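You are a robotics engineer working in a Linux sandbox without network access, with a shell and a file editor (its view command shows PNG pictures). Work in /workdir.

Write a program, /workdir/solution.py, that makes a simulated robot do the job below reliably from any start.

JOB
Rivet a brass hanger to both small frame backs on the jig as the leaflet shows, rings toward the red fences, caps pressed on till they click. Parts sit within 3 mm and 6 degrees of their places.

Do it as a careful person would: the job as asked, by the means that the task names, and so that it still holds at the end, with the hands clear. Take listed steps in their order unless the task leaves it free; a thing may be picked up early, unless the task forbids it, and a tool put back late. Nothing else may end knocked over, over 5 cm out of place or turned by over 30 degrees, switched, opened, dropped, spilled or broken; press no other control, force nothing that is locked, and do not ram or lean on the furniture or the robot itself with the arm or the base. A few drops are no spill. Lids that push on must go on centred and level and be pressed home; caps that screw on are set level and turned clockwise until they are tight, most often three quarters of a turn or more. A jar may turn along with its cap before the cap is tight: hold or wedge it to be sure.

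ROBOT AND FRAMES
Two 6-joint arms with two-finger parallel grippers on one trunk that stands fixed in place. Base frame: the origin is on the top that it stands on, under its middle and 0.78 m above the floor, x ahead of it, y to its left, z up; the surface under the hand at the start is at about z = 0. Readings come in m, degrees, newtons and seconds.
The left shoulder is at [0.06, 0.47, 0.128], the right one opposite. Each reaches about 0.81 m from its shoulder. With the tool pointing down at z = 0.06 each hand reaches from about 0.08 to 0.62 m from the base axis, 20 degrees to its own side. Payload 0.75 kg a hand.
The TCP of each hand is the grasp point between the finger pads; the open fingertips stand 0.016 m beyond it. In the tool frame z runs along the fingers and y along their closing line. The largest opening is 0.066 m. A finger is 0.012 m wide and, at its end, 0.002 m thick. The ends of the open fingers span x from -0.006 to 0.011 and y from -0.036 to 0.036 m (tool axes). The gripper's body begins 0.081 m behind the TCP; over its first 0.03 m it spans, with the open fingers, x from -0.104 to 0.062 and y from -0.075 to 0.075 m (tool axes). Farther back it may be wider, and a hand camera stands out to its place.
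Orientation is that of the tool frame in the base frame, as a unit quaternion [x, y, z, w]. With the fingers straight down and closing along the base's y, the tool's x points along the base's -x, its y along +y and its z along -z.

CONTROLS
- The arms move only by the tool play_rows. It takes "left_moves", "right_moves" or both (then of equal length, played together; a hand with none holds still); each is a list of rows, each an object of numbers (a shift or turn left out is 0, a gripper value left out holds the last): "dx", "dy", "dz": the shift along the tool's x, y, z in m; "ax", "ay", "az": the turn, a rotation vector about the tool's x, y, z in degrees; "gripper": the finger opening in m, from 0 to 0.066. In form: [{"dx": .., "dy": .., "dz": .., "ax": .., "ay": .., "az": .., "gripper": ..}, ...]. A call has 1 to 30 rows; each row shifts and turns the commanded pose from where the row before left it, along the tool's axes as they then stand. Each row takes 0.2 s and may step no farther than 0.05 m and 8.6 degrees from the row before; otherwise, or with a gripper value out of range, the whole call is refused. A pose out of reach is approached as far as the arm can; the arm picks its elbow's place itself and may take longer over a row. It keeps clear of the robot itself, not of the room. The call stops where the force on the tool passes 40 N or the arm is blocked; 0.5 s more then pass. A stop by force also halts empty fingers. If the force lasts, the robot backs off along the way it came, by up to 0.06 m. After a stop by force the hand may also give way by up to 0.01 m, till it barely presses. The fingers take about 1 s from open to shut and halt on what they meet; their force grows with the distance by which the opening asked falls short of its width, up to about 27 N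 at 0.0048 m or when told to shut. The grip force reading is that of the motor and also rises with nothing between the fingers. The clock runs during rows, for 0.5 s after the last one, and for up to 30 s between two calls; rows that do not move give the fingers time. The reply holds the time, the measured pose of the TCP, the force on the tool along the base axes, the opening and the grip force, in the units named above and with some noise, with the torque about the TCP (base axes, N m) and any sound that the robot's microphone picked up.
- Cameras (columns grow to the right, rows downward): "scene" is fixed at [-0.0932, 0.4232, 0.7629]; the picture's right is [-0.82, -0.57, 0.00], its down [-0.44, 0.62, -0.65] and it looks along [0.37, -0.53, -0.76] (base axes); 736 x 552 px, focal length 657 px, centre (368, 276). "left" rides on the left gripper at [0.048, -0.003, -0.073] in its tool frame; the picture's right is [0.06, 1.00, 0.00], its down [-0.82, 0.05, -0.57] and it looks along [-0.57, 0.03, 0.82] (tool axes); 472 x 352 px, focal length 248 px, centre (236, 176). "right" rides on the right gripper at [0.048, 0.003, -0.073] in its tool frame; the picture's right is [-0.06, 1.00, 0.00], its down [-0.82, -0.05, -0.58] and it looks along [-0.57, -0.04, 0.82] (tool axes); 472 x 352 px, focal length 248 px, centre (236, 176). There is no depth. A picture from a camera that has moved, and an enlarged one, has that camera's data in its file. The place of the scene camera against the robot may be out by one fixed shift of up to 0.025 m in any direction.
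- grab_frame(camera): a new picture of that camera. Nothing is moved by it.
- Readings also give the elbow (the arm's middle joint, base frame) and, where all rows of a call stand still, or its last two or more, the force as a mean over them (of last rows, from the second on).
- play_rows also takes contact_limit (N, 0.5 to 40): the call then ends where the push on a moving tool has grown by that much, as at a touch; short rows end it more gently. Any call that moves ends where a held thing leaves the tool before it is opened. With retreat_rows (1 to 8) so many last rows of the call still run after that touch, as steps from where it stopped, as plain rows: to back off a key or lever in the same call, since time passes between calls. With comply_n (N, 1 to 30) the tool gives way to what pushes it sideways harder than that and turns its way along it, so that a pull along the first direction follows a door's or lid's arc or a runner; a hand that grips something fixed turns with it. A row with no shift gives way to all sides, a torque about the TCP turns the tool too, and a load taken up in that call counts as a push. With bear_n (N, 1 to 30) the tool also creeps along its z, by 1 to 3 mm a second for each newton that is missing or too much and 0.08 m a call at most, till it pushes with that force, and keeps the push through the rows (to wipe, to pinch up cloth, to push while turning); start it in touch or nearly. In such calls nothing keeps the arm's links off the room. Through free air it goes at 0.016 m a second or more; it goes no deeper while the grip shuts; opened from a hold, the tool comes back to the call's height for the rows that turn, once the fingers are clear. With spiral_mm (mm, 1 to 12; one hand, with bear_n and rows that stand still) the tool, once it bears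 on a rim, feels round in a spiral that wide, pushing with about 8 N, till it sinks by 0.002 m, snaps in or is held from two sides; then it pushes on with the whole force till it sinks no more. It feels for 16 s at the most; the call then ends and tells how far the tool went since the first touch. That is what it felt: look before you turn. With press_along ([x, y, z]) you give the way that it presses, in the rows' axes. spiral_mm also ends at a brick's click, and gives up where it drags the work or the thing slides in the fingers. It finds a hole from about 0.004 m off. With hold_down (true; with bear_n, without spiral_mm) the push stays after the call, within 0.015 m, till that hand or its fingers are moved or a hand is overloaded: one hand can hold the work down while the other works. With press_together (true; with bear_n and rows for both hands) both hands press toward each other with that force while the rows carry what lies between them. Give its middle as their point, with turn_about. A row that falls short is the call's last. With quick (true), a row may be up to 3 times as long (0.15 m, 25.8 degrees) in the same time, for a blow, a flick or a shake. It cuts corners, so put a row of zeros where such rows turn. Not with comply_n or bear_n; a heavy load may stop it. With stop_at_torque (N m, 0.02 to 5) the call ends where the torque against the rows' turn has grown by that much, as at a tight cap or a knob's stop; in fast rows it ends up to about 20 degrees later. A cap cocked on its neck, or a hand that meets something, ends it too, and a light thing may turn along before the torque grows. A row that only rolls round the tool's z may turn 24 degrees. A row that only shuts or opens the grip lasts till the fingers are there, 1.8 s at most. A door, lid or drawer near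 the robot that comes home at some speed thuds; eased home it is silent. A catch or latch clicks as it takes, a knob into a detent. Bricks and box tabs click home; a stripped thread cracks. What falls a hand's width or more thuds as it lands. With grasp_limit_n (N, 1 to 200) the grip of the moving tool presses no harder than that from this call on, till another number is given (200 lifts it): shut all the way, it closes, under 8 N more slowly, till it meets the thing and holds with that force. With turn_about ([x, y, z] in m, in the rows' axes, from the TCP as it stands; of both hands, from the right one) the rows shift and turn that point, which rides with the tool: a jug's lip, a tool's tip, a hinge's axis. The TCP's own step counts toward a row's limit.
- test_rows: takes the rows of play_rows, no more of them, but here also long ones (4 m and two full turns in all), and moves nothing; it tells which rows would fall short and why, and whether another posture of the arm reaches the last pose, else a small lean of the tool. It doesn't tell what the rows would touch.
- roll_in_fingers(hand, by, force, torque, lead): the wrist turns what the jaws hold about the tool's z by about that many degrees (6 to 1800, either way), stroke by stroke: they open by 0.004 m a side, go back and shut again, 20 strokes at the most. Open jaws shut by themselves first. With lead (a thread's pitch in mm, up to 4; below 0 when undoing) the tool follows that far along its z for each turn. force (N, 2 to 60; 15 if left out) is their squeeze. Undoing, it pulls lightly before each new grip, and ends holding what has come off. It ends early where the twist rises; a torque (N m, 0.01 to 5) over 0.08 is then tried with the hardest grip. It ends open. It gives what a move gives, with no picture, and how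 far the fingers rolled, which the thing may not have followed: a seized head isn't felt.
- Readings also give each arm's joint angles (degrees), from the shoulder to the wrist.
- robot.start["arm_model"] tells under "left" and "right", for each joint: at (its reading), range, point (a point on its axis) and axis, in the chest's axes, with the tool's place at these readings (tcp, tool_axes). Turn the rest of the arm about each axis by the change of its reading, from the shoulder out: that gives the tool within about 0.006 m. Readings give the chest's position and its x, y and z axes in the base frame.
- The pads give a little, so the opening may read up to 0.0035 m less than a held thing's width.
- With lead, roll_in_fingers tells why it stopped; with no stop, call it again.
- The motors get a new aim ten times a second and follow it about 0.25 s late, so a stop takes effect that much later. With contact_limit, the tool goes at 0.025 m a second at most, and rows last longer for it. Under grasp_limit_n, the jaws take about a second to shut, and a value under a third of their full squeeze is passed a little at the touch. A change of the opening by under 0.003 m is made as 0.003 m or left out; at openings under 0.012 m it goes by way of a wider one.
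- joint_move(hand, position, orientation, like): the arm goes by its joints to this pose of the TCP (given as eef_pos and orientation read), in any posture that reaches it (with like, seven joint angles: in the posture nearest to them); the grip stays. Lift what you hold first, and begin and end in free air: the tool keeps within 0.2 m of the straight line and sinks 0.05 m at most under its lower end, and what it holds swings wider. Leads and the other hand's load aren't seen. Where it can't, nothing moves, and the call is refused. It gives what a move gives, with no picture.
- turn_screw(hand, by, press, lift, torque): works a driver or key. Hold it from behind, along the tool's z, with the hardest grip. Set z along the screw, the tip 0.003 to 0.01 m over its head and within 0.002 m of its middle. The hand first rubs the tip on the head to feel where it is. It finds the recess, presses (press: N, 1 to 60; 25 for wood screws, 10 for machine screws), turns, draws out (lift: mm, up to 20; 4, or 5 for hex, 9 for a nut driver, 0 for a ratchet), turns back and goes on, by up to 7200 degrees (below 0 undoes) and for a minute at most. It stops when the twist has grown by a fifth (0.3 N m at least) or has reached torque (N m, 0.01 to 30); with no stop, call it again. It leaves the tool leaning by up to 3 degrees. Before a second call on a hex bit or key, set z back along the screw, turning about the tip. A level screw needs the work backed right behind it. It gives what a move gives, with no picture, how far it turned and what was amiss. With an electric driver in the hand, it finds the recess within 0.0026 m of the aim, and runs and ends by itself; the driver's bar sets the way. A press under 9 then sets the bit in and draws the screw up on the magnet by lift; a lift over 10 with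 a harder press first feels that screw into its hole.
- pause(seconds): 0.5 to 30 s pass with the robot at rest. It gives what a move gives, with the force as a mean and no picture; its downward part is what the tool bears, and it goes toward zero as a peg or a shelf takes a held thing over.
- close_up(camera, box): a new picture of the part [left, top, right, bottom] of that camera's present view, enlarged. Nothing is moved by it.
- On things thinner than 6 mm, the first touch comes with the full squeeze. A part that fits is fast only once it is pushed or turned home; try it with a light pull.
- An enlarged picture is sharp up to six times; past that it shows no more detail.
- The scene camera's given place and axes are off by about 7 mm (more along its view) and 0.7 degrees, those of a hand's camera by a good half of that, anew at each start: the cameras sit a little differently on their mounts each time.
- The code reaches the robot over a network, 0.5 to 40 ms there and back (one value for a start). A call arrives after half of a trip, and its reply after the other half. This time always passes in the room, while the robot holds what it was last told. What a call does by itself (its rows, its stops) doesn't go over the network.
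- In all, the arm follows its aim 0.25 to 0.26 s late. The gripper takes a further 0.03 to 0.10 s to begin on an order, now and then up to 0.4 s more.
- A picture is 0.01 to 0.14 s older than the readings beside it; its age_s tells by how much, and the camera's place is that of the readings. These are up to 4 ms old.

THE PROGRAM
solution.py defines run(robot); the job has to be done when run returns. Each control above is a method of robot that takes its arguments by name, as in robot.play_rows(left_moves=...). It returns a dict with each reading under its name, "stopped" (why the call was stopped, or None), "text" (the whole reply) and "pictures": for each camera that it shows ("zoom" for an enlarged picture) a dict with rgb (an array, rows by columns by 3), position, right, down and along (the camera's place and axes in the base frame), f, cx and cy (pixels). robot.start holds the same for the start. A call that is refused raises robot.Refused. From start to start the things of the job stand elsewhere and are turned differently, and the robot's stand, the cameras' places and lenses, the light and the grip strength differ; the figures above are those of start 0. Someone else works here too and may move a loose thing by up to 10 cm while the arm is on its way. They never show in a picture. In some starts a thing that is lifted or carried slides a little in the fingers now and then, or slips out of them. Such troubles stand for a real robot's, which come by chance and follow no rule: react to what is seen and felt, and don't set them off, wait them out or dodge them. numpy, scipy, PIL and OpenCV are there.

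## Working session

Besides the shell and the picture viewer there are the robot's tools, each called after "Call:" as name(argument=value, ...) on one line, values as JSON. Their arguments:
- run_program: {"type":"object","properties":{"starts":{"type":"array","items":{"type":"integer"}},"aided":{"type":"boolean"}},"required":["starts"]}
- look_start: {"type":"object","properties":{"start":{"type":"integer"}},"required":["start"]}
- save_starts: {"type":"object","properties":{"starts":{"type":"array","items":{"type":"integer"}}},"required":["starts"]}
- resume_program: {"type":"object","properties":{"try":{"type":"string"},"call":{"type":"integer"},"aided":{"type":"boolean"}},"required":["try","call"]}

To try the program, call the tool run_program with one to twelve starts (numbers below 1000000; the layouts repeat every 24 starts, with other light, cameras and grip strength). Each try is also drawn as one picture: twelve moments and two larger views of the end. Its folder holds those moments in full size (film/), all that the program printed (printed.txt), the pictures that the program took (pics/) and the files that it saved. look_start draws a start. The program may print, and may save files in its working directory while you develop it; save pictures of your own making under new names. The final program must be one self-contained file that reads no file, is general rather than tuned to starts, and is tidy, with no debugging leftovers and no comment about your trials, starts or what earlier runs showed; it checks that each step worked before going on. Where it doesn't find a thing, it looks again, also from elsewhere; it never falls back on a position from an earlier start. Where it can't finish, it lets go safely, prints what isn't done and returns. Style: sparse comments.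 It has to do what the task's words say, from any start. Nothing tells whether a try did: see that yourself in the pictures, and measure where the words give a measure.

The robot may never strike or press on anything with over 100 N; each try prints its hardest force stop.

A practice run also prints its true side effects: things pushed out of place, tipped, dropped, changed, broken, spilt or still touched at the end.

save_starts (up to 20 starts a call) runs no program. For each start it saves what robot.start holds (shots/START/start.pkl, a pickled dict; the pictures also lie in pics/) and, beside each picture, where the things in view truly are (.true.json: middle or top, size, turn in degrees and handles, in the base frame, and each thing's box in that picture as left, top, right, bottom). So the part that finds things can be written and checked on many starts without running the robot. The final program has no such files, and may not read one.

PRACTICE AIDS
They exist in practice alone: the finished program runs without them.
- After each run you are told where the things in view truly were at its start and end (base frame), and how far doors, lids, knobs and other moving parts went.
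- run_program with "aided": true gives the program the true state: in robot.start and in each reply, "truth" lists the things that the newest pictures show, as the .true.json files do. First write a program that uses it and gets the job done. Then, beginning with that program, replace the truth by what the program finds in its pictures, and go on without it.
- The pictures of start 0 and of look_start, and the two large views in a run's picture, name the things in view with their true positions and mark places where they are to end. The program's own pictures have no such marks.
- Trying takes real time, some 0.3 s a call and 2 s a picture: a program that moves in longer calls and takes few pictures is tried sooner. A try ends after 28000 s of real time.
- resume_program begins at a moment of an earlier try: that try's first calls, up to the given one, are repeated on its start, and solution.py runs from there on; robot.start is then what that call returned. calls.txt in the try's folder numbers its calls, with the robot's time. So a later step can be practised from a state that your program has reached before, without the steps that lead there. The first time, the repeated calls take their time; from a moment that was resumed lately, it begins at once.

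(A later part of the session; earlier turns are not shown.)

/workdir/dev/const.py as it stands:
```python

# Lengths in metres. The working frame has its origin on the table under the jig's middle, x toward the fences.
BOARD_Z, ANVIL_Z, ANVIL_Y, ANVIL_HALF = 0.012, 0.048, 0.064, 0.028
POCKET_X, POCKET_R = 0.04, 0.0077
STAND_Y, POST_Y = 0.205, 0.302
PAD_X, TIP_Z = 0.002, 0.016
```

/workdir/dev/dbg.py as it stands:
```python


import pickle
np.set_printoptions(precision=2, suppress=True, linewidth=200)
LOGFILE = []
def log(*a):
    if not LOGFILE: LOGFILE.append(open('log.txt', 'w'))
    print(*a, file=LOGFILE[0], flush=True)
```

Call:
run_program(starts=[7])

```text
start 7: the program ran to its end; ended at 306 s after 187 calls; force stops 0; side effects: none; picture: runs/008_start7/film.png
truly, at the start (base frame, m): press rivet middle [0.197, 0.021, 0.019], turned 74.0 degrees; small frame back middle [0.335, 0.145, 0.05], turned -90.0 degrees; brass hanger middle [0.334, 0.242, 0.027], turned -90.0 degrees; press rivet middle [0.201, -0.099, 0.019], turned -51.0 degrees; small frame back middle [0.335, -0.265, 0.05], turned 90.0 degrees; brass hanger middle [0.333, -0.362, 0.027], turned -90.0 degrees; rivet cap middle [0.484, 0.087, 0.005], turned -95.0 degrees; rivet cap middle [0.405, -0.208, 0.017], turned 82.0 degrees; riveting jig middle [0.335, -0.06, 0.035], turned -90.0 degrees; riveting board middle [0.335, -0.06, 0.024], turned -90.0 degrees; riveting leaflet middle [0.59, -0.16, 0.133], turned -90.0 degrees; rubber stamp middle [0.26, 0.34, 0.039], turned -75.0 degrees; mortar crumb middle [0.487, 0.209, -0.004], turned -90.0 degrees; tile shard middle [0.562, 0.117, -0.004], turned -90.0 degrees; tile shard middle [0.441, 0.403, -0.004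], turned -90.0 degrees; split rivet middle [0.468, -0.485, 0.012], turned -136.0 degrees
truly, at the end (base frame, m): press rivet middle [0.197, 0.021, 0.019], turned 74.0 degrees; small frame back middle [0.335, 0.145, 0.05], turned -90.0 degrees; brass hanger middle [0.334, 0.242, 0.027], turned -90.0 degrees; press rivet middle [0.201, -0.099, 0.019], turned -51.0 degrees; small frame back middle [0.335, -0.265, 0.05], turned 90.0 degrees; brass hanger middle [0.333, -0.362, 0.027], turned -90.0 degrees; rivet cap middle [0.484, 0.087, 0.005], turned -95.0 degrees; rivet cap middle [0.405, -0.208, 0.017], turned 82.0 degrees; rubber stamp middle [0.26, 0.34, 0.039], turned -75.0 degrees; ink pad middle [0.29, 0.49, 0.008], turned -90.0 degrees; tile shard middle [0.441, 0.403, -0.004], turned -90.0 degrees; split rivet middle [0.453, -0.5, 0.012], turned -124.0 degrees; mortar lump middle [0.447, 0.474, 0.004], turned -90.0 degrees; split rivet middle [0.464, -0.516, 0.014], turned -159.0 degrees; split rivet middle [0.475, -0.514, 0.012], turned 130.0 degrees; mortar lump middle [0.495, 0.409, -0.002], turned -90.0 degrees
```

```bash
cd /workdir; ls; cat runs/008_start7/log.txt; wc -l dev/*.py; cat tools/mk.sh
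```

```text
__pycache__
dev
pics
runs
shots
solution.py
start0
tools
sight right 0.74 168 miss 0.4 move [  7.01  -7.68 -14.9 ]
sight right 0.62 137 miss 6.4 move [25.26 16.05 17.68]
sight right 0.95 213 miss 6.8 move [ 7.87 -4.27 -1.18]
sight right 0.64 116 miss 20.0 move [16.19 -6.91  7.35]
sight right 0.9 171 miss 4.4 move [ 6.75 -1.29 -0.22]
sight right 0.85 156 miss 4.2 move [ 5.36  0.53 -4.58]
right offsets [ 0.17  0.27  0.26  2.86 -0.15  3.85] mount [ 3.92 -3.43  3.13] [-0.27  0.05  0.07] base [325.51 -52.74  -5.74] [ 0.42 -1.05 -0.72] lag [ 0.03 -0.25  0.03 -0.31  0.22  0.67  0.03  0.65  0.08  0.18  0.    0.  ]
sight left 0.86 177 miss 0.2 move [-11.13   7.45  -7.38]
sight left 0.86 200 miss 0.4 move [ 1.2  -1.43 -0.34]
sight left 0.85 128 miss 1.3 move [ 1.76 -0.3   0.94]
sight left 0.87 208 miss 1.1 move [-0.12  0.39  1.11]
sight left 0.64 107 miss 0.5 move [ 0.64 -0.44  0.48]
sight left 0.88 151 miss 2.4 move [ 1.17 -1.33  0.45]
sight left 0.79 151 miss 1.8 move [0.36 0.82 0.26]
left offsets [ 0.1  -0.17 -0.05 -1.88 -0.64 -0.88] mount [ 1.74  0.11 -0.48] [-0.15 -0.07 -0.05] base [342.79 -55.04   1.36] [-0.01 -0.01 -0.72] lag [-0.2  -2.17  2.56  0.37 -2.66 -2.11  0.13  0.46  0.06  0.17  0.06  0.13]
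[-0.18  0.08  1.88] [ 0.02 -0.14 -0.42] [-0.17 -0.65 -0.32] [-0.17  0.67 -1.14]
[0.56 0.87 3.03] [-1.16 -0.71  0.02] [-0.97 -1.53 -0.17] [ 0.16 -0.14  0.12]
[-0.7   0.82 -3.9 ] [-0.11  0.2  -0.67] [ 0.48 -0.08  3.33] [ 0.19 -0.29  2.12]
[ 0.5  -1.1   0.18] [ 0.13  1.19 -3.35] [ 1.66 -1.7   0.68] [ 0.22 -0.43  0.46]
[-0.83 -0.48 -1.18] [-0.14  1.47 -0.99] [ 0.06  1.15 -0.78] [-1.01  0.72 -0.66]
[1.18 0.23 2.62] [-0.52  0.13  0.03] [-0.73 -0.56  1.52] [1.08 0.03 1.32]
[ 1.04 -0.05 -0.68] [ 1.25 -0.07 -0.67] [-0.65  0.35  0.33] [-0.24  0.24 -1.47]
[-0.83  0.26  1.44] [ 0.77  0.05 -1.13] [ 0.26 -0.32 -0.74] [ 0.35 -0.22 -0.94]
[-0.44  0.    0.94] [-0.55  1.34  0.53] [ 0.23 -1.2   2.15] [ 0.61 -1.2   0.46]
[-1.13  0.68  0.87] [-1.02  1.25 -2.14] [-0.06 -0.64  0.4 ] [-0.36 -0.12 -0.12]
lag [-0.05 -0.81  0.66  0.16 -0.52 -0.17  0.22  0.93  0.3   0.06  0.47  0.18]
[1.57 1.75 0.96] [0.58 1.6  0.6 ] [-0.01 -0.62 -0.13] [-0.82 -1.6  -0.36]
[-0.8   0.27 -1.48] [-0.83 -0.41 -0.3 ] [0.06 0.56 0.81] [ 1.16 -0.32  0.64]
[-0.19  0.49  0.14] [-0.2  -0.68  0.04] [ 0.22  0.41 -0.15] [ 0.99 -0.21  0.53]
[-1.5  -0.04 -0.12] [-0.39  1.04  0.5 ] [ 0.01 -0.42  0.31] [0.43 0.47 0.03]
[1.39 0.4  0.39] [-0.82  0.48 -0.68] [-0.13  0.06 -0.15] [ 0.09  0.38 -0.34]
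[ 0.01 -0.1  -1.18] [ 0.71 -0.48  0.05] [ 0.6  -0.57  0.15] [-0.1  -0.78  0.03]
[-0.5  -0.93  1.57] [ 0.43  0.15 -0.01] [ 0.02 -0.16  0.07] [-0.58  0.73  0.14]
[0.55 0.57 0.04] [-0.27 -0.24 -0.57] [ 0.15  0.38 -0.05] [-0.48 -0.41 -0.16]
[-0.71  0.05  0.03] [-0.4   0.35  0.14] [ 0.53 -0.02 -0.92] [-0.51 -0.14  0.43]
[ 0.58 -0.09  1.03] [ 0.04 -0.12  0.97] [-0.04 -0.02 -0.62] [ 0.14 -0.54 -0.45]
lag [ 0.03 -0.36  0.12  0.07 -0.01 -0.02  0.13  0.8   0.34  0.13  0.01  0.1 ]
  229 dev/arm.py
   44 dev/arm0.py
   46 dev/base0.py
    6 dev/const.py
    8 dev/dbg.py
  106 dev/geo.py
   97 dev/plan.py
   51 dev/setup.py
  119 dev/vis.py
   23 dev/x1.py
  729 total
#!/bin/bash
cd /workdir/dev; cat geo.py const.py dbg.py arm.py vis.py plan.py setup.py "$@" > ../solution.py; python3 -m py_compile ../solution.py
```

```bash
cd /workdir; cat dev/geo.py dev/const.py dev/dbg.py dev/arm.py
```

```text
import cv2
import numpy as np
from scipy.optimize import least_squares
from scipy.spatial.transform import Rotation

X, Y, Z = np.eye(3)


def vec(*a):
    return np.array(a, float)


def unit(v):
    return v / np.linalg.norm(v, axis=-1, keepdims=True)


def rot(v):
    return Rotation.from_rotvec(v).as_matrix()


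def turn(axis, degrees):
    return rot(np.radians(degrees) * np.asarray(axis, float))


def rotvec(R):
    return Rotation.from_matrix(R).as_rotvec()


def pose(R, p):
    T = np.eye(4)
    T[:3, :3], T[:3, 3] = R, p
    return T


def inv(T):
    return pose(T[:3, :3].T, -T[:3, :3].T @ T[:3, 3])


def apply(T, P):
    return np.asarray(P) @ T[:3, :3].T + T[:3, 3]


def nudge(x):
    return pose(rot(x[3:6]), x[:3])


class View:
    """A picture with its camera pose T (camera to base frame)."""

    def __init__(self, picture):
        axes = np.column_stack([picture[k] for k in ("right", "down", "along")])
        u, _, vt = np.linalg.svd(axes)
        self.T = pose(u @ vt, picture["position"])
        self.f = picture["f"]
        self.c = vec(picture["cx"] - 0.5, picture["cy"] - 0.5)
        self.rgb = np.asarray(picture["rgb"], np.float32)
        self.size = vec(*self.rgb.shape[1::-1])

    def pixel(self, C):
        return self.c + self.f * C[..., :2] / np.maximum(C[..., 2:], 1e-3)

    def project(self, P):
        return self.pixel(apply(inv(self.T), P))

    def ray(self, uv):
        d = (np.asarray(uv, float) - self.c) / self.f
        return np.concatenate([d, np.ones_like(d[..., :1])], -1) @ self.T[:3, :3].T

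    def on_level(self, uv, z):
        d = self.ray(uv)
        return self.T[:3, 3] + d * (z - self.T[2, 3]) / d[..., 2:]

    def clear(self, margin):
        """1 where the picture is at least margin pixels away from the black of the robot."""
        black = (cv2.GaussianBlur(self.rgb, (0, 0), 1).max(2) < 45).astype(np.uint8)
        black = cv2.morphologyEx(black, cv2.MORPH_OPEN, np.ones((7, 7), np.uint8))
        return 1 - cv2.dilate(black, np.ones((2 * int(margin) + 5,) * 2, np.uint8)).astype(np.float32)

    def inside(self, uv, margin=2):
        return np.all((uv > margin) & (uv < self.size - 1 - margin), -1)


def sample(image, uv):
    flat = np.asarray(uv, np.float32).reshape(-1, 2)
    pad = -len(flat) % 1024
    grid = np.vstack([flat, np.zeros((pad, 2), np.float32)]).reshape(-1, 1024, 2)
    out = cv2.remap(image, grid, None, cv2.INTER_LINEAR, borderMode=cv2.BORDER_REPLICATE)
    return out.reshape((-1,) + image.shape[2:])[:len(flat)].reshape(uv.shape[:-1] + image.shape[2:])


def segment(a, b, step=0.005):
    a, b = np.asarray(a, float), np.asarray(b, float)
    n = max(2, int(np.linalg.norm(b - a) / step))
    t = (np.arange(n)[:, None] + 0.5) / n
    return np.hstack([a + t * (b - a), np.tile(unit(b - a), (n, 1))])


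def rectangle(x0, x1, y0, y1, z, step=0.005):
    c = [(x0, y0, z), (x1, y0, z), (x1, y1, z), (x0, y1, z)]
    return np.vstack([segment(c[i], c[(i + 1) % 4], step) for i in range(4)])


def circle(centre, radius, n=24):
    a = np.arange(n) * 2 * np.pi / n
    out = np.column_stack([np.cos(a), np.sin(a), 0 * a])
    return np.hstack([centre + radius * out, np.cross(Z, out)])

# Lengths in metres. The working frame has its origin on the table under the jig's middle, x toward the fences.
BOARD_Z, ANVIL_Z, ANVIL_Y, ANVIL_HALF = 0.012, 0.048, 0.064, 0.028
POCKET_X, POCKET_R = 0.04, 0.0077
STAND_Y, POST_Y = 0.205, 0.302
PAD_X, TIP_Z = 0.002, 0.016


import pickle
np.set_printoptions(precision=2, suppress=True, linewidth=200)
LOGFILE = []
def log(*a):
    if not LOGFILE: LOGFILE.append(open('log.txt', 'w'))
    print(*a, file=LOGFILE[0], flush=True)


class Trouble(Exception):
    """A step did not work out."""


def gap(A, B):
    return np.concatenate([B[:3, 3] - A[:3, 3], rotvec(B[:3, :3] @ A[:3, :3].T)])


def between(A, B, step, swing):
    e = gap(A, B)
    n = int(max(1, np.ceil(np.linalg.norm(e[:3]) / step), np.ceil(np.linalg.norm(e[3:]) / swing)))
    return [pose(rot(t * e[3:]) @ A[:3, :3], A[:3, 3] + t * e[:3]) for t in np.arange(1, n + 1) / n]


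def shifted(T, d):
    return pose(T[:3, :3], T[:3, 3] + d)


def facing(yaw, lean=0.0, roll=0.0):
    """Tool axes: down, leaning by so many degrees toward the heading yaw, rolled about the fingers."""
    return turn(Z, yaw) @ turn(Y, 180 - lean) @ turn(Z, roll)


class Kinematics:
    def __init__(self, start, side):
        model = start["arm_model"][side]
        self.used = [i for i, (lo, hi) in enumerate(model["range"]) if hi > lo]
        chest = pose(np.eye(3), start["chest position"])
        self.at = np.radians(model["at"])[self.used]
        self.limits = np.radians(model["range"])[self.used]
        self.axes = unit(np.array(model["axis"])[self.used])
        self.points = apply(chest, np.array(model["point"])[self.used])
        u, _, vt = np.linalg.svd(np.array(model["tool_axes"]).T)
        self.tool = chest @ pose(u @ vt, model["tcp"])
        self.skew = np.array([np.cross(np.eye(3), a) for a in self.axes])

    def chain(self, q):
        R, p, axes, points = np.eye(3), np.zeros(3), [], []
        for a, c, K, d in zip(self.axes, self.points, self.skew, q - self.at):
            axes.append(R @ a)
            points.append(R @ c + p)
            R = R @ (np.eye(3) + np.sin(d) * K + (1 - np.cos(d)) * K @ K)
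            p = points[-1] - R @ c
        return np.array(axes), np.array(points), pose(R, p) @ self.tool

    def forward(self, q):
        return self.chain(q)[2]

    def jacobian(self, q):
        axes, points, T = self.chain(q)
        return np.vstack([np.cross(axes, T[:3, 3] - points).T, axes.T]), T

    def inverse(self, T, q):
        for _ in range(40):
            J, now = self.jacobian(q)
            e = gap(now, T)
            if np.abs(e).max() < 1e-6:
                return q
            step = np.linalg.solve(J.T @ J + 1e-6 * np.eye(6), J.T @ e)
            q = q + step * min(1, 0.4 / np.abs(step).max())
        return None

    def allows(self, q, margin=0.05):
        return bool(np.all((q > self.limits[:, 0] + margin) & (q < self.limits[:, 1] - margin)))


class Arm:
    """One arm, in the frame of the jig. Its joints stick, so commands lead by a learnt dead band."""

    def __init__(self, robot, side):
        self.robot, self.side = robot, side
        self.sign = 1 if side == "left" else -1
        self.kin = Kinematics(robot.start, side)
        self.base = self.stand = np.eye(4)
        self.load = None
        self.offsets, self.errors, self.sightings = np.zeros(6), np.zeros(18), []
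        self.read(robot.start)
        self.aim = self.kin.forward(self.q)
        self.lens = View(robot.start["pictures"][side])
        self.mount = self.given_mount = inv(self.aim) @ self.lens.T
        self.lag = np.radians([[0, 0.1], [0, 0.5], [0, 0.3], [0, 0.15], [0, 0.1], [0, 0.15]])
        self.doubt = np.array([np.diag(np.radians([0.3, 0.2]) ** 2)] * 6)

    def read(self, reply):
        self.reply = reply
        get = lambda name: reply[f"{self.side}_{name}"]
        q = np.radians(get("joint angles"))[self.kin.used]
        J, T = self.kin.jacobian(q)
        e = gap(T, pose(Rotation.from_quat(get("orientation")).as_matrix(), get("eef_pos")))
        weight = vec(15, 15, 15, 1, 1, 1)
        A = np.vstack([J * weight[:, None], np.eye(6)])
        self.q = q + np.linalg.lstsq(A, np.r_[e * weight, np.zeros(6)], rcond=None)[0]
        self.force = np.array(reply.get(f"{self.side}_mean force", get("force")))
        self.width = get("gripper_width")

    def tool(self, q=None):
        return self.base @ self.kin.forward((self.q if q is None else q) + self.offsets)

    def solve(self, T, near=None):
        q = self.kin.inverse(inv(self.base) @ T, (self.q if near is None else near) + self.offsets)
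        return q - self.offsets if q is not None and self.kin.allows(q - self.offsets) else None

    def posture(self, T):
        """The joint angles for a pose, with the elbow up and the wrist bent away from its dead centre."""
        local = inv(self.base) @ T
        wrist = apply(local, (0, 0, -0.2)) - self.kin.points[0]
        heading = -self.sign * np.arctan2(wrist[1], wrist[0])
        for roll in (0, 1.5, -1.5):
            q = self.kin.inverse(local, vec(heading, 0.1, 1.4, roll, 1.4, 0))
            if q is not None:
                q = (q + np.pi) % (2 * np.pi) - np.pi
                if q[4] < 0:
                    q[3:] = q[3] - np.copysign(np.pi, q[3]), -q[4], q[5] - np.copysign(np.pi, q[5])
                if self.kin.allows(q - self.offsets, 0.09) and q[4] > 0.25:
                    return q - self.offsets
        return None

    def rise(self, q, by):
        path = [q]
        for P in between(self.tool(q), shifted(self.tool(q), by * Z), 0.02, 1) if by > 0 else []:
            q = self.solve(P, q)
            if q is None or q[4] < 0.15:
                break
            path.append(q)
        return path

    def send(self, aims, grip=None, **options):
        rows, poses = [], [self.aim]
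        for q in aims:
            for T in between(poses[-1], self.kin.forward(q), 0.048, 0.145):
                D = inv(poses[-1]) @ T
                values = np.r_[D[:3, 3], np.degrees(rotvec(D[:3, :3]))].round(8).tolist()
                rows.append(dict(zip(("dx", "dy", "dz", "ax", "ay", "az"), values)))
                poses.append(T)
        if grip is not None:
            rows[0]["gripper"] = float(grip)
        for i in range(0, len(rows), 30):
            self.read(self.robot.play_rows(**{f"{self.side}_moves": rows[i:i + 30]}, **options))
            self.aim = poses[min(i + 30, len(rows))]
            if self.reply["stopped"]:
                self.aim = self.kin.forward(self.q)
                self.lag[:, 0] = 0
                self.doubt[:, 0, 0] += np.radians(1) ** 2
                return False
        return True

    def follow(self, path, grip=None, free=True):
        """Run through joint positions; free says that nothing is touched, so the miss is all friction."""
        start = last = self.q
        aims, way = [], np.zeros(6)
        for q in path:
            moving = np.abs(q - last) > 1e-4
            way = np.where(moving, np.sign(q - last), way)
            last = np.where(moving, q, last)
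            aims.append(q + self.lag[:, 0] + way * self.lag[:, 1])
        if not self.send(aims + [aims[-1], path[-1] + self.lag[:, 0]], grip):
            raise Trouble(f"the {self.side} arm was stopped: {self.reply['stopped']}")
        if free:
            self.learn(start, path[-1], way)

    def learn(self, start, goal, way):
        self.doubt[:, 0, 0] += (0.01 * np.linalg.norm(goal - start)) ** 2 + np.radians(0.02) ** 2
        self.doubt[:, 1, 1] += np.radians(0.01) ** 2
        for j in np.flatnonzero(way):
            h = vec(1, way[j])
            gain = self.doubt[j] @ h / (h @ self.doubt[j] @ h + np.radians(0.03) ** 2)
            self.lag[j] += gain * np.clip(goal[j] - self.q[j], -0.02, 0.02)
            self.lag[j, 1] = max(self.lag[j, 1], 0)
            self.doubt[j] -= np.outer(gain, h @ self.doubt[j])

    def line(self, T, step=0.03, start=None):
        q = self.q if start is None else start
        path = []
        for P in between(self.tool(q), T, step, 4 * step + 0.01):
            q = self.solve(P, q)
            if q is None:
                raise Trouble(f"the {self.side} arm cannot reach")
            path.append(q)
        return path

    def move(self, T, step=0.03, within=None, grip=None, free=True):
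        self.follow(self.line(T, step), grip, free)
        for _ in range(8 if within else 0):
            e = gap(self.tool(), T)
            if np.linalg.norm(e[:3]) < within and np.linalg.norm(e[3:]) < 0.003 + 8 * within:
                break
            self.follow(self.line(T, step), None, free)

    def grip(self, width, limit=200):
        self.read(self.robot.play_rows(**{f"{self.side}_moves": [{"gripper": float(width)}, {}, {}]},
                                       grasp_limit_n=limit))
        return self.width

    def view(self, picture):
        view = View(picture)
        view.T = self.tool() @ self.mount
        return view

    def look(self):
        return self.view(self.robot.grab_frame(camera=self.side)["pictures"][self.side])

    def zoom(self, P, radius):
        """An enlarged picture round a point."""
        C = apply(inv(self.tool() @ self.mount), P)
        size = self.lens.size
        half = np.clip(radius * self.lens.f / C[2], size[1] / 12, size[1] / 2) * size / size[1]
        middle = np.clip(self.lens.pixel(C), half, size - half)
        box = np.r_[middle - half, middle + half].round().astype(int).tolist()
        return self.view(self.robot.close_up(camera=self.side, box=box)["pictures"]["zoom"])

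    def calibrate(self, camera, information):
        """Add one sighting of the camera's true pose and refit joint offsets, mount and stand."""
        floor = np.diag(vec(2e-4, 2e-4, 2e-4, 1e-3, 1e-3, 1e-3) ** 2)
        weight = np.linalg.cholesky(np.linalg.inv(np.linalg.inv(information) + floor)).T
        self.sightings.append((self.q, camera, weight))
        spread = np.r_[0.01, 0.01, 0.01, 0.05, 0.05, 0.05, [0.004] * 3, [0.007] * 3, 0.02, 0.02, 0.003, 0.01, 0.01, 0.03]

        def misfit(x):
            self.offsets, self.mount, self.base = x[:6], self.given_mount @ nudge(x[6:12]), self.stand @ nudge(x[12:])
            out = [x / spread]
            for q, seen, w in self.sightings:
                D = inv(seen) @ self.tool(q) @ self.mount
                out.append(w @ np.r_[D[:3, 3], rotvec(D[:3, :3])])
            return np.concatenate(out)

        self.errors = least_squares(misfit, self.errors, loss="soft_l1", f_scale=2, x_scale=spread).x
        return np.linalg.norm(misfit(self.errors)[-6:])
```

```bash
cd /workdir; cat dev/vis.py dev/plan.py
```

```text
def outline(view, M):
    """Pixels, picture normals and depths of edge points (rows of point and tangent)."""
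    T = inv(view.T)
    C = apply(T, M[:, :3])
    uv = view.pixel(C)
    t = unit(view.pixel(C + 1e-4 * M[:, 3:6] @ T[:3, :3].T) - uv + 1e-12)
    return uv, t[:, ::-1] * (1, -1), C[:, 2]


def find_edges(view, M, reach):
    """The clearest colour step across each edge point, within reach pixels."""
    uv, n, depth = outline(view, M)
    s = np.arange(-reach - 1, reach + 1.01, 0.5)
    across = uv[:, None] + s[:, None] * n[:, None]
    along = n[:, None, ::-1] * (1, -1)
    profile = sum(sample(view.rgb, across + k * along) for k in (-1.2, 0, 1.2)) / 3
    step = np.linalg.norm(profile[:, 2:] - profile[:, :-2], axis=2)
    s = s[1:-1]
    i = np.argmax((step * np.exp(-0.5 * (s / reach) ** 2))[:, 1:-1], 1) + 1
    a, b, c = (step[np.arange(len(i)), i + k] for k in (-1, 0, 1))
    offset = s[i] + 0.5 * np.clip(0.5 * (a - c) / np.minimum(a - 2 * b + c, -1e-6), -1, 1)
    seen = view.inside(uv, reach + 1) & (depth > 0.03) & (sample(view.clear(reach), uv) > 0.5)
    return uv + offset[:, None] * n, n, seen, seen & (b > 5) & (b >= np.maximum(a, c))


def fit_edges(views, model, spread, reaches):
    """Fit parameters so that model(x, view) lies on the edges seen; gives them, their information and the support."""
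    x, spread = np.zeros(len(spread)), np.asarray(spread, float)
    for reach in reaches:
        found = [find_edges(v, model(x, v), reach) for v in views]
        scale = max(0.4, reach / 5)

        def misfit(y):
            return np.concatenate([((v.project(model(y, v)[ok, :3]) - uv[ok]) * n[ok]).sum(1)
                                   for v, (uv, n, _, ok) in zip(views, found)])

        for _ in range(3):
            r = misfit(x)
            J = np.column_stack([(misfit(x + 1e-3 * d) - r) / 1e-3 for d in np.diag(spread)])
            w = 1 / (1 + (r / scale) ** 2) / (2 * scale) ** 2
            H = J.T * w @ J + np.eye(len(x))
            x = x - spread * np.linalg.solve(H, J.T @ (w * r) + x / spread)
    good = np.sum(np.abs(misfit(x)) < 1)
    return x, H / np.outer(spread, spread), good / max(1, sum(f[2].sum() for f in found)), good


def carried(T, M):
    return np.hstack([apply(T, M[:, :3]), M[:, 3:6] @ T[:3, :3].T])


def redness(view):
    smooth = cv2.GaussianBlur(view.rgb, (0, 0), 1) + 10
    return np.clip(np.log(smooth[..., 0] / smooth[..., 1]), -0.15, 0.75)


def patch(x0, x1, y0, y1, z, step):
    x, y = np.meshgrid(*(np.linspace(a, b, 2 + int((b - a) / step)) for a, b in ((x0, x1), (y0, y1))))
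    return np.column_stack([x.ravel(), y.ravel(), np.full(x.size, z)])


def jig_edges():
    edges = []
    for y in (-ANVIL_Y, ANVIL_Y):
        left, right = y + ANVIL_HALF, y - ANVIL_HALF
        edges += [segment((-0.06, v, ANVIL_Z), (0.08, v, ANVIL_Z)) for v in (left, right)]
        edges += [segment((u, right, z), (u, left, z), 0.003) for u, z in ((-0.06, ANVIL_Z), (0.091, 0.058), (0.103, 0.058))]
        edges.append(circle(vec(POCKET_X, y, ANVIL_Z), POCKET_R))
    return np.vstack(edges)


def jig_colours():
    parts = [(patch(-0.05, 0.08, -0.012, 0.012, 0.018, 0.02), 0.35), (patch(-0.1, -0.09, -0.11, 0.11, 0.018, 0.03), 0.35),
             (patch(-0.13, -0.12, -0.12, 0.12, BOARD_Z, 0.03), -0.15)]
    for y in (-ANVIL_Y, ANVIL_Y):
        parts += [(patch(0.094, 0.1, y - 0.023, y + 0.023, 0.058, 0.006), 0.75),
                  (patch(-0.055, 0.08, y - 0.022, y + 0.022, ANVIL_Z, 0.02), -0.05)]
    red = np.concatenate([np.full(len(P), value) for P, value in parts])
    return np.vstack([P for P, _ in parts]), red


def best_pose(view, poses):
    """Of these poses of the jig in the camera's frame, the one whose colours agree best with the picture."""
    P, red = jig_colours()
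    image, clear, scores = redness(view), view.clear(2), []
    for block in np.array_split(poses, 1 + len(poses) // 3000):
        uv = view.pixel(P @ block[:, :3, :3].transpose(0, 2, 1) + block[:, None, :3, 3])
        seen = view.inside(uv) * sample(clear, uv)
        scores.append((seen * (0.06 - np.minimum((sample(image, uv) - red) ** 2, 0.15))).sum(1))
    return poses[np.argmax(np.concatenate(scores))]


def find_jig(view):
    grid = np.stack(np.meshgrid(np.arange(0.15, 0.55, 0.008), np.arange(-0.3, 0.3, 0.008)), -1).reshape(-1, 2)
    poses = np.concatenate([np.tile(pose(turn(Z, a), (0, 0, 0)), (len(grid), 1, 1)) for a in range(-30, 31, 5)])
    poses[:, :2, 3] = np.tile(grid, (len(poses) // len(grid), 1))
    return view.T @ best_pose(view, inv(view.T) @ poses)


def sight_jig(arm, rough):
    """Locate the hand's camera against the jig and add that to the arm's calibration."""
    view = arm.look()
    if rough:
        tilts = np.radians(np.stack(np.meshgrid(*[np.arange(-10, 10.1, 1)] * 2, np.arange(-8, 8.1, 2)), -1).reshape(-1, 3))
        poses = np.tile(np.eye(4), (len(tilts), 1, 1))
        poses[:, :3, :3] = rot(tilts)
        view.T = inv(best_pose(view, poses @ inv(view.T)))
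    start = view.T
    model = lambda x, v: carried(start @ inv(nudge(x)) @ inv(start), JIG_EDGES)
    x, information, support, count = fit_edges([view], model, [0.02] * 3 + [0.1] * 3, (12, 10, 8, 6, 4, 3, 2, 2))
    if support < 0.6 or count < 80:
        return False
    miss = arm.calibrate(start @ nudge(x), information)
    log("sight", arm.side, round(support, 2), count, "miss", round(miss, 1), "move", gap(start, start @ nudge(x))[:3] * 1e3)
    return True


JIG_EDGES = jig_edges()


def box_points(lo, hi, step):
    axes = [np.linspace(a, b, 2 + int((b - a) / step)) for a, b in zip(lo, hi)]
    P = np.stack(np.meshgrid(*axes), -1).reshape(-1, 3)
    return P[np.any((P == lo) | (P == hi), 1)]


def finger_points(width):
    back = np.r_[0:0.03:0.004, 0.03:0.09:0.008]
    half, thick = np.minimum(0.005 + 0.36 * back, 0.027), np.minimum(0.002 + 0.43 * back, 0.026)
    return np.vstack([np.column_stack([PAD_X + a * half, side * (width / 2 + b * thick), TIP_Z - back])
                      for side in (-1, 1) for a in (-1, 0, 1) for b in (0, 1)])


HAND_POINTS = np.vstack([box_points(*map(np.array, corners), 0.015) for corners in (
    ((-0.023, -0.075, -0.106), (0.023, 0.075, -0.08)), ((-0.036, -0.03, -0.19), (0.036, 0.03, -0.1)),
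    ((0.04, -0.01, -0.092), (0.062, 0.01, -0.066)), ((-0.105, -0.022, -0.158), (-0.05, 0.022, -0.11)))])


def block(lo, hi):
    lo, hi = np.array(lo), np.array(hi)
    return pose(np.eye(3), (lo + hi) / 2), (hi - lo) / 2


def distance(P, solid):
    d = np.abs(apply(inv(solid[0]), P)) - solid[1]
    return np.linalg.norm(np.maximum(d, 0), axis=-1) + np.minimum(d.max(-1), 0)


class Room:
    """What the arms have to keep clear of."""

    def __init__(self, arms):
        self.arms, self.loose, self.floor = arms, {}, 0.0
        self.fixed = [block((-0.14, -0.34, -0.05), (0.14, 0.34, BOARD_Z)), block((-0.115, -0.13, 0), (0.115, 0.13, 0.019)),
                      (pose(turn(Y, 25), (0.245, -0.1, 0.12)), vec(0.03, 0.215, 0.155))]
        for s in (-1, 1):
            y, h = s * ANVIL_Y, ANVIL_HALF
            self.fixed += [block((-0.06, y - h, 0), (0.091, y + h, ANVIL_Z)), block((0.091, y - h, 0), (0.103, y + h, 0.058)),
                           block((-0.06, s * STAND_Y - 0.03, 0), (0.06, s * STAND_Y + 0.03, ANVIL_Z)),
                           block((-0.025, s * POST_Y - 0.006, 0), (0.025, s * POST_Y + 0.006, 0.03))]
        self.clutter = [block((-0.11, 0.37, 0), (0.4, 0.7, 0.08)), block((0.11, -0.7, 0), (0.4, -0.39, 0.08))]

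    def limbs(self, arm, q):
        joints = apply(arm.base, arm.kin.chain(q + arm.offsets)[1])
        t = np.linspace(0, 1, 10)[:, None]
        return np.vstack([a + t * (b - a) for a, b in ((joints[1], joints[2]), (joints[2], joints[4]))])

    def hand_room(self, T, width, load=None):
        body, fingers = apply(T, HAND_POINTS), apply(T, finger_points(width))
        P = np.vstack([body, fingers] + ([] if load is None else [apply(T, load)]))
        return min([P[:, 2].min() - self.floor] + [distance(P, s).min() for s in self.fixed + list(self.loose.values())]
                   + [distance(body, s).min() for s in self.clutter])

    def arm_room(self, arm, q):
        other = self.arms[self.arms[0] is arm]
        limbs, hand = self.limbs(arm, q), apply(arm.tool(q), HAND_POINTS[::3])
        mine = np.vstack([limbs, hand, apply(arm.tool(q), finger_points(arm.width)[::6])])
        padding = np.where(np.arange(len(mine)) < len(limbs), 0.04, 0.005)
        theirs = np.vstack([self.limbs(other, other.q), apply(other.tool(), HAND_POINTS[::3]),
                            apply(other.tool(), finger_points(other.width)[::6])])
        apart = np.linalg.norm(mine[:, None] - theirs, axis=2) - padding[:, None] - padding
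        trunk = np.linalg.norm(mine[:, :2] - arm.base[:2, 3], axis=1) - padding - np.where(mine[:, 2] < 0.08, 0.06, 0.03)
        foot = np.linalg.norm(hand[:, :2] - limbs[0, :2], axis=1) - np.where(hand[:, 2] < 0.04, 0.11, 0.08)
        return min([apart.min(), trunk.min(), foot.min()] + [distance(limbs, s).min() - 0.04 for s in self.fixed + self.clutter])

    def room(self, arm, q, width=None):
        return min(self.hand_room(arm.tool(q), arm.width if width is None else width, arm.load), self.arm_room(arm, q))

    def route(self, arm, T):
        """Straight up, across by the joints, straight down; as low as leaves room."""
        goal = arm.posture(T)
        if goal is None:
            return None
        now, best = arm.tool(), (0.004, None)
        for height in (0, 0.07, 0.1, 0.13, 0.16, 0.2, 0.24):
            up, down = (arm.rise(q, height - P[2, 3]) for q, P in ((arm.q, now), (goal, T)))
            n = 2 + int(np.abs(down[-1] - up[-1]).max() / 0.07)
            across = [up[-1] + t * (down[-1] - up[-1]) for t in (1 - np.cos(np.linspace(0, np.pi, n + 1))) / 2]
            room = min(self.room(arm, q) for q in across)
            if room > best[0]:
                best = room, up[1:] + across[1:] + down[-2::-1]
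            if room > 0.018:
                break
        return best[1]

    def travel(self, arm, T, within=None, grip=None):
        path = self.route(arm, T)
        if path is None:
            raise Trouble(f"no clear way for the {arm.side} hand")
        arm.follow(path, grip)
        if within and np.linalg.norm(gap(arm.tool(), T)[:3]) > within:
            arm.move(T, within=within)

    def park(self, arm):
        self.travel(arm, arm.base @ pose(facing(0), (0.26, arm.sign * 0.41, 0.22)))
```

```bash
cd /workdir; cat dev/setup.py dev/x1.py tools/lib.py tools/mont.py
```

```text
def aimed(arm, R, target, reach):
    """The tool pose with axes R whose camera has the target in its free upper part, reach away."""
    sight = arm.mount[:3, :3] @ unit(vec(0, -0.38, 1))
    return pose(R, target - R @ (arm.mount[:3, 3] + reach * sight))


def locate(robot, room):
    left, right = room.arms
    for arm, x, y in ((right, 0.27, -0.1), (left, 0.27, 0.08), (right, 0.35, -0.15), (right, 0.2, -0.1)):
        for each in room.arms:
            each.base = each.stand = np.eye(4)
            T = pose(facing(0), (x, y, 0.25) if each is arm else (0.26, each.sign * 0.41, 0.25))
            each.move(T, grip=0.066)
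        arm.base = arm.stand = inv(find_jig(arm.look()))
        if sight_jig(arm, True):
            return arm
    raise Trouble("the jig is not to be seen")


def calibrate(room, arm):
    s = arm.sign
    for yaw, lean, roll, y, reach in ((-90, 12, -90, 0.02, 0.27), (-90, 5, -20, 0.02, 0.24), (-60, 0, -110, 0.03, 0.2),
                                      (0, 0, 0, 0.064, 0.17), (-10, 35, 0, 0.02, 0.22), (-25, 70, -90, 0.03, 0.26),
                                      (-140, 25, -140, 0.02, 0.22), (-90, 35, 0, 0.0, 0.22)):
        R = facing(s * yaw, lean, s * roll)
        for T in (aimed(arm, R, vec(0.02, s * (y + more), ANVIL_Z), reach) for more in (0, 0.03, 0.06)):
            if room.route(arm, T) is not None and room.room(arm, arm.posture(T)) > 0.025:
                room.travel(arm, T)
                sight_jig(arm, len(arm.sightings) < 3)
                break
        else:
            log("skip", yaw, lean, roll)
    if len(arm.sightings) < 4:
        raise Trouble(f"the {arm.side} camera does not find the jig")
    log(arm.side, "offsets", np.degrees(arm.errors[:6]), "mount", arm.errors[6:9] * 1e3, np.degrees(arm.errors[9:12]),
        "base", inv(arm.base)[:3, 3] * 1e3, np.degrees(rotvec(arm.base[:3, :3])), "lag", np.degrees(arm.lag).T.ravel())


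def prepare(robot):
    room = Room([Arm(robot, "left"), Arm(robot, "right")])
    first = locate(robot, room)
    second = room.arms[room.arms[0] is first]
    second.base = first.base
    calibrate(room, first)
    room.park(first)
    second.base = second.stand = first.base
    calibrate(room, second)
    room.park(second)
    return room


def run(robot):
    room = prepare(robot)
    data = []
    rng = np.random.default_rng(0)
    for arm in room.arms:
        T = pose(facing(0), (0.0, arm.sign * ANVIL_Y, 0.085))
        room.travel(arm, T, within=3e-4)
        for w in (0.066, 0.04, 0.02, 0.008):
            arm.grip(w)
            vs = [arm.zoom(apply(arm.tool(), (0, s * w / 2, 0.008)), 0.014) for s in (-1, 1)]
            data.append((arm.side, arm.width, arm.tool(), arm.mount, [vars(v) for v in vs]))
        for k in range(10):
            G = shifted(T, rng.normal(size=3) * (0.008 if k < 4 else 0.001))
            out = []
            for i in range(4):
                arm.move(G, step=0.005)
                out.append(gap(G, arm.tool())[:3] * 1e3)
            log(*out)
        log("lag", np.degrees(arm.lag).T.ravel())
        room.park(arm)
    pickle.dump(data, open("fingers.pkl", "wb"))
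import os,pickle,json,sys
from PIL import Image
for f in os.environ.get('MODS','geo const arm vis').split():
    exec(compile(open(f'/workdir/dev/{f}.py').read(),f'/workdir/dev/{f}.py','exec'))
np.set_printoptions(precision=2, suppress=True, linewidth=200)
log=print
def loadpic(path):
    path=path.replace('.png','')
    c=json.load(open(path+'.json')); c['rgb']=np.array(Image.open(path+'.png').convert('RGB')); return c
def draw(view,Ms,scale=1,cols=((0,255,255),(255,0,255),(255,255,0),(0,255,0))):
    im=cv2.resize(view.rgb.astype(np.uint8),None,fx=scale,fy=scale,interpolation=cv2.INTER_CUBIC)
    for M,col in zip(Ms,cols*9):
        for u in view.project(np.atleast_2d(M)[:,:3]):
            if abs(u).max()<1e4: cv2.circle(im,tuple((((u+.5)*scale-.5)*16).round().astype(int)),12,col,-1,cv2.LINE_AA,4)
    return im
def sheet(ims,out='/tmp/a.png',cols=3,w=None):
    if w: ims=[cv2.resize(i,(w,int(i.shape[0]*w/i.shape[1])),interpolation=cv2.INTER_AREA) for i in ims]
    H=max(i.shape[0] for i in ims);W=max(i.shape[1] for i in ims)
    M=np.zeros((H*((len(ims)+cols-1)//cols),W*cols,3),np.uint8)
    for k,i in enumerate(ims): M[k//cols*H:k//cols*H+i.shape[0],k%cols*W:k%cols*W+i.shape[1]]=i
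    Image.fromarray(M).save(out)
import sys
from PIL import Image, ImageDraw
def mont(files,out,cols=2,w=None,label=True):
    ims=[Image.open(f).convert('RGB') for f in files]
    if w: ims=[i.resize((w,int(i.height*w/i.width)),Image.LANCZOS) for i in ims]
    W=max(i.width for i in ims);H=max(i.height for i in ims)
    M=Image.new('RGB',(W*cols,H*((len(ims)+cols-1)//cols)))
    for k,i in enumerate(ims):
        if label: ImageDraw.Draw(i).text((3,3),'/'.join(files[k].split('/')[-3::2]),fill=(255,255,0))
        M.paste(i,((k%cols)*W,(k//cols)*H))
    M.save(out)
if __name__=='__main__':
    mont(sys.argv[4:],sys.argv[1],int(sys.argv[2]),int(sys.argv[3]) or None)
```

```bash
cd /workdir; ls runs/008_start7 runs/008_start7/pics | head -80; cat runs/008_start7/calls.txt | head -50
```

```text
runs/008_start7:
calls.txt
film
film.png
fingers.pkl
log.txt
pics
printed.txt
solution.py

runs/008_start7/pics:
000_left.json
000_left.png
000_right.json
000_right.png
000_scene.json
000_scene.png
003_right.json
003_right.png
004_right.json
004_right.png
009_left.json
009_left.png
010_left.json
010_left.png
014_right.json
014_right.png
015_right.json
015_right.png
018_right.json
018_right.png
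019_right.json
019_right.png
022_right.json
022_right.png
025_right.json
025_right.png
029_right.json
029_right.png
032_right.json
032_right.png
034_right.json
034_right.png
039_right.json
039_right.png
045_right.json
045_right.png
048_right.json
048_right.png
052_left.json
052_left.png
055_left.json
055_left.png
059_left.json
059_left.png
061_left.json
061_left.png
064_left.json
064_left.png
070_left.json
070_left.png
076_left.json
076_left.png
080_left.json
080_left.png
096_zoom.json
096_zoom.png
097_zoom.json
097_zoom.png
099_zoom.json
099_zoom.png
100_zoom.json
100_zoom.png
103_zoom.json
103_zoom.png
104_zoom.json
104_zoom.png
106_zoom.json
106_zoom.png
107_zoom.json
1 3.0 s play_rows
2 4.6 s play_rows
3 4.6 s grab_frame
4 5.3 s grab_frame
5 8.8 s play_rows
6 11.9 s play_rows
7 11.9 s grab_frame
8 12.6 s grab_frame
9 16.1 s play_rows
10 19.0 s play_rows
11 19.1 s grab_frame
12 19.7 s grab_frame
13 21.0 s play_rows
14 23.2 s play_rows
15 23.2 s grab_frame
16 23.9 s grab_frame
17 26.8 s play_rows
18 26.8 s grab_frame
19 31.9 s play_rows
20 31.9 s grab_frame
21 39.0 s play_rows
22 40.3 s play_rows
23 40.3 s grab_frame
24 44.6 s play_rows
25 44.6 s grab_frame
26 47.9 s play_rows
27 47.9 s grab_frame
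28 55.1 s play_rows
29 60.6 s play_rows
30 60.6 s grab_frame
31 67.6 s play_rows
32 74.1 s play_rows
33 75.2 s play_rows
34 75.2 s grab_frame
35 82.4 s play_rows
36 82.4 s grab_frame
37 88.4 s play_rows
38 93.0 s play_rows
39 93.1 s grab_frame
40 98.2 s play_rows
41 98.2 s grab_frame
42 105.2 s play_rows
43 106.3 s play_rows
44 106.3 s grab_frame
45 110.3 s play_rows
46 110.3 s grab_frame
47 114.0 s play_rows
48 114.0 s grab_frame
49 122.7 s play_rows
50 129.2 s play_rows
```

```bash
cd /workdir; P=runs/008_start7/pics; python3 tools/mont.py /tmp/a.png 4 472 $P/003_right.png $P/009_left.png $P/014_right.png $P/018_right.png $P/022_right.png $P/025_right.png $P/029_right.png $P/032_right.png $P/034_right.png $P/039_right.png $P/045_right.png $P/048_right.png $P/052_left.png $P/055_left.png $P/059_left.png $P/061_left.png; ls $P | grep png | tr '\n' ' '
```

```text
000_left.png 000_right.png 000_scene.png 003_right.png 004_right.png 009_left.png 010_left.png 014_right.png 015_right.png 018_right.png 019_right.png 022_right.png 025_right.png 029_right.png 032_right.png 034_right.png 039_right.png 045_right.png 048_right.png 052_left.png 055_left.png 059_left.png 061_left.png 064_left.png 070_left.png 076_left.png 080_left.png 096_zoom.png 097_zoom.png 099_zoom.png 100_zoom.png 103_zoom.png 104_zoom.png 106_zoom.png 107_zoom.png 165_zoom.png 166_zoom.png 169_zoom.png 170_zoom.png 172_zoom.png 173_zoom.png 175_zoom.png 176_zoom.png 
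```

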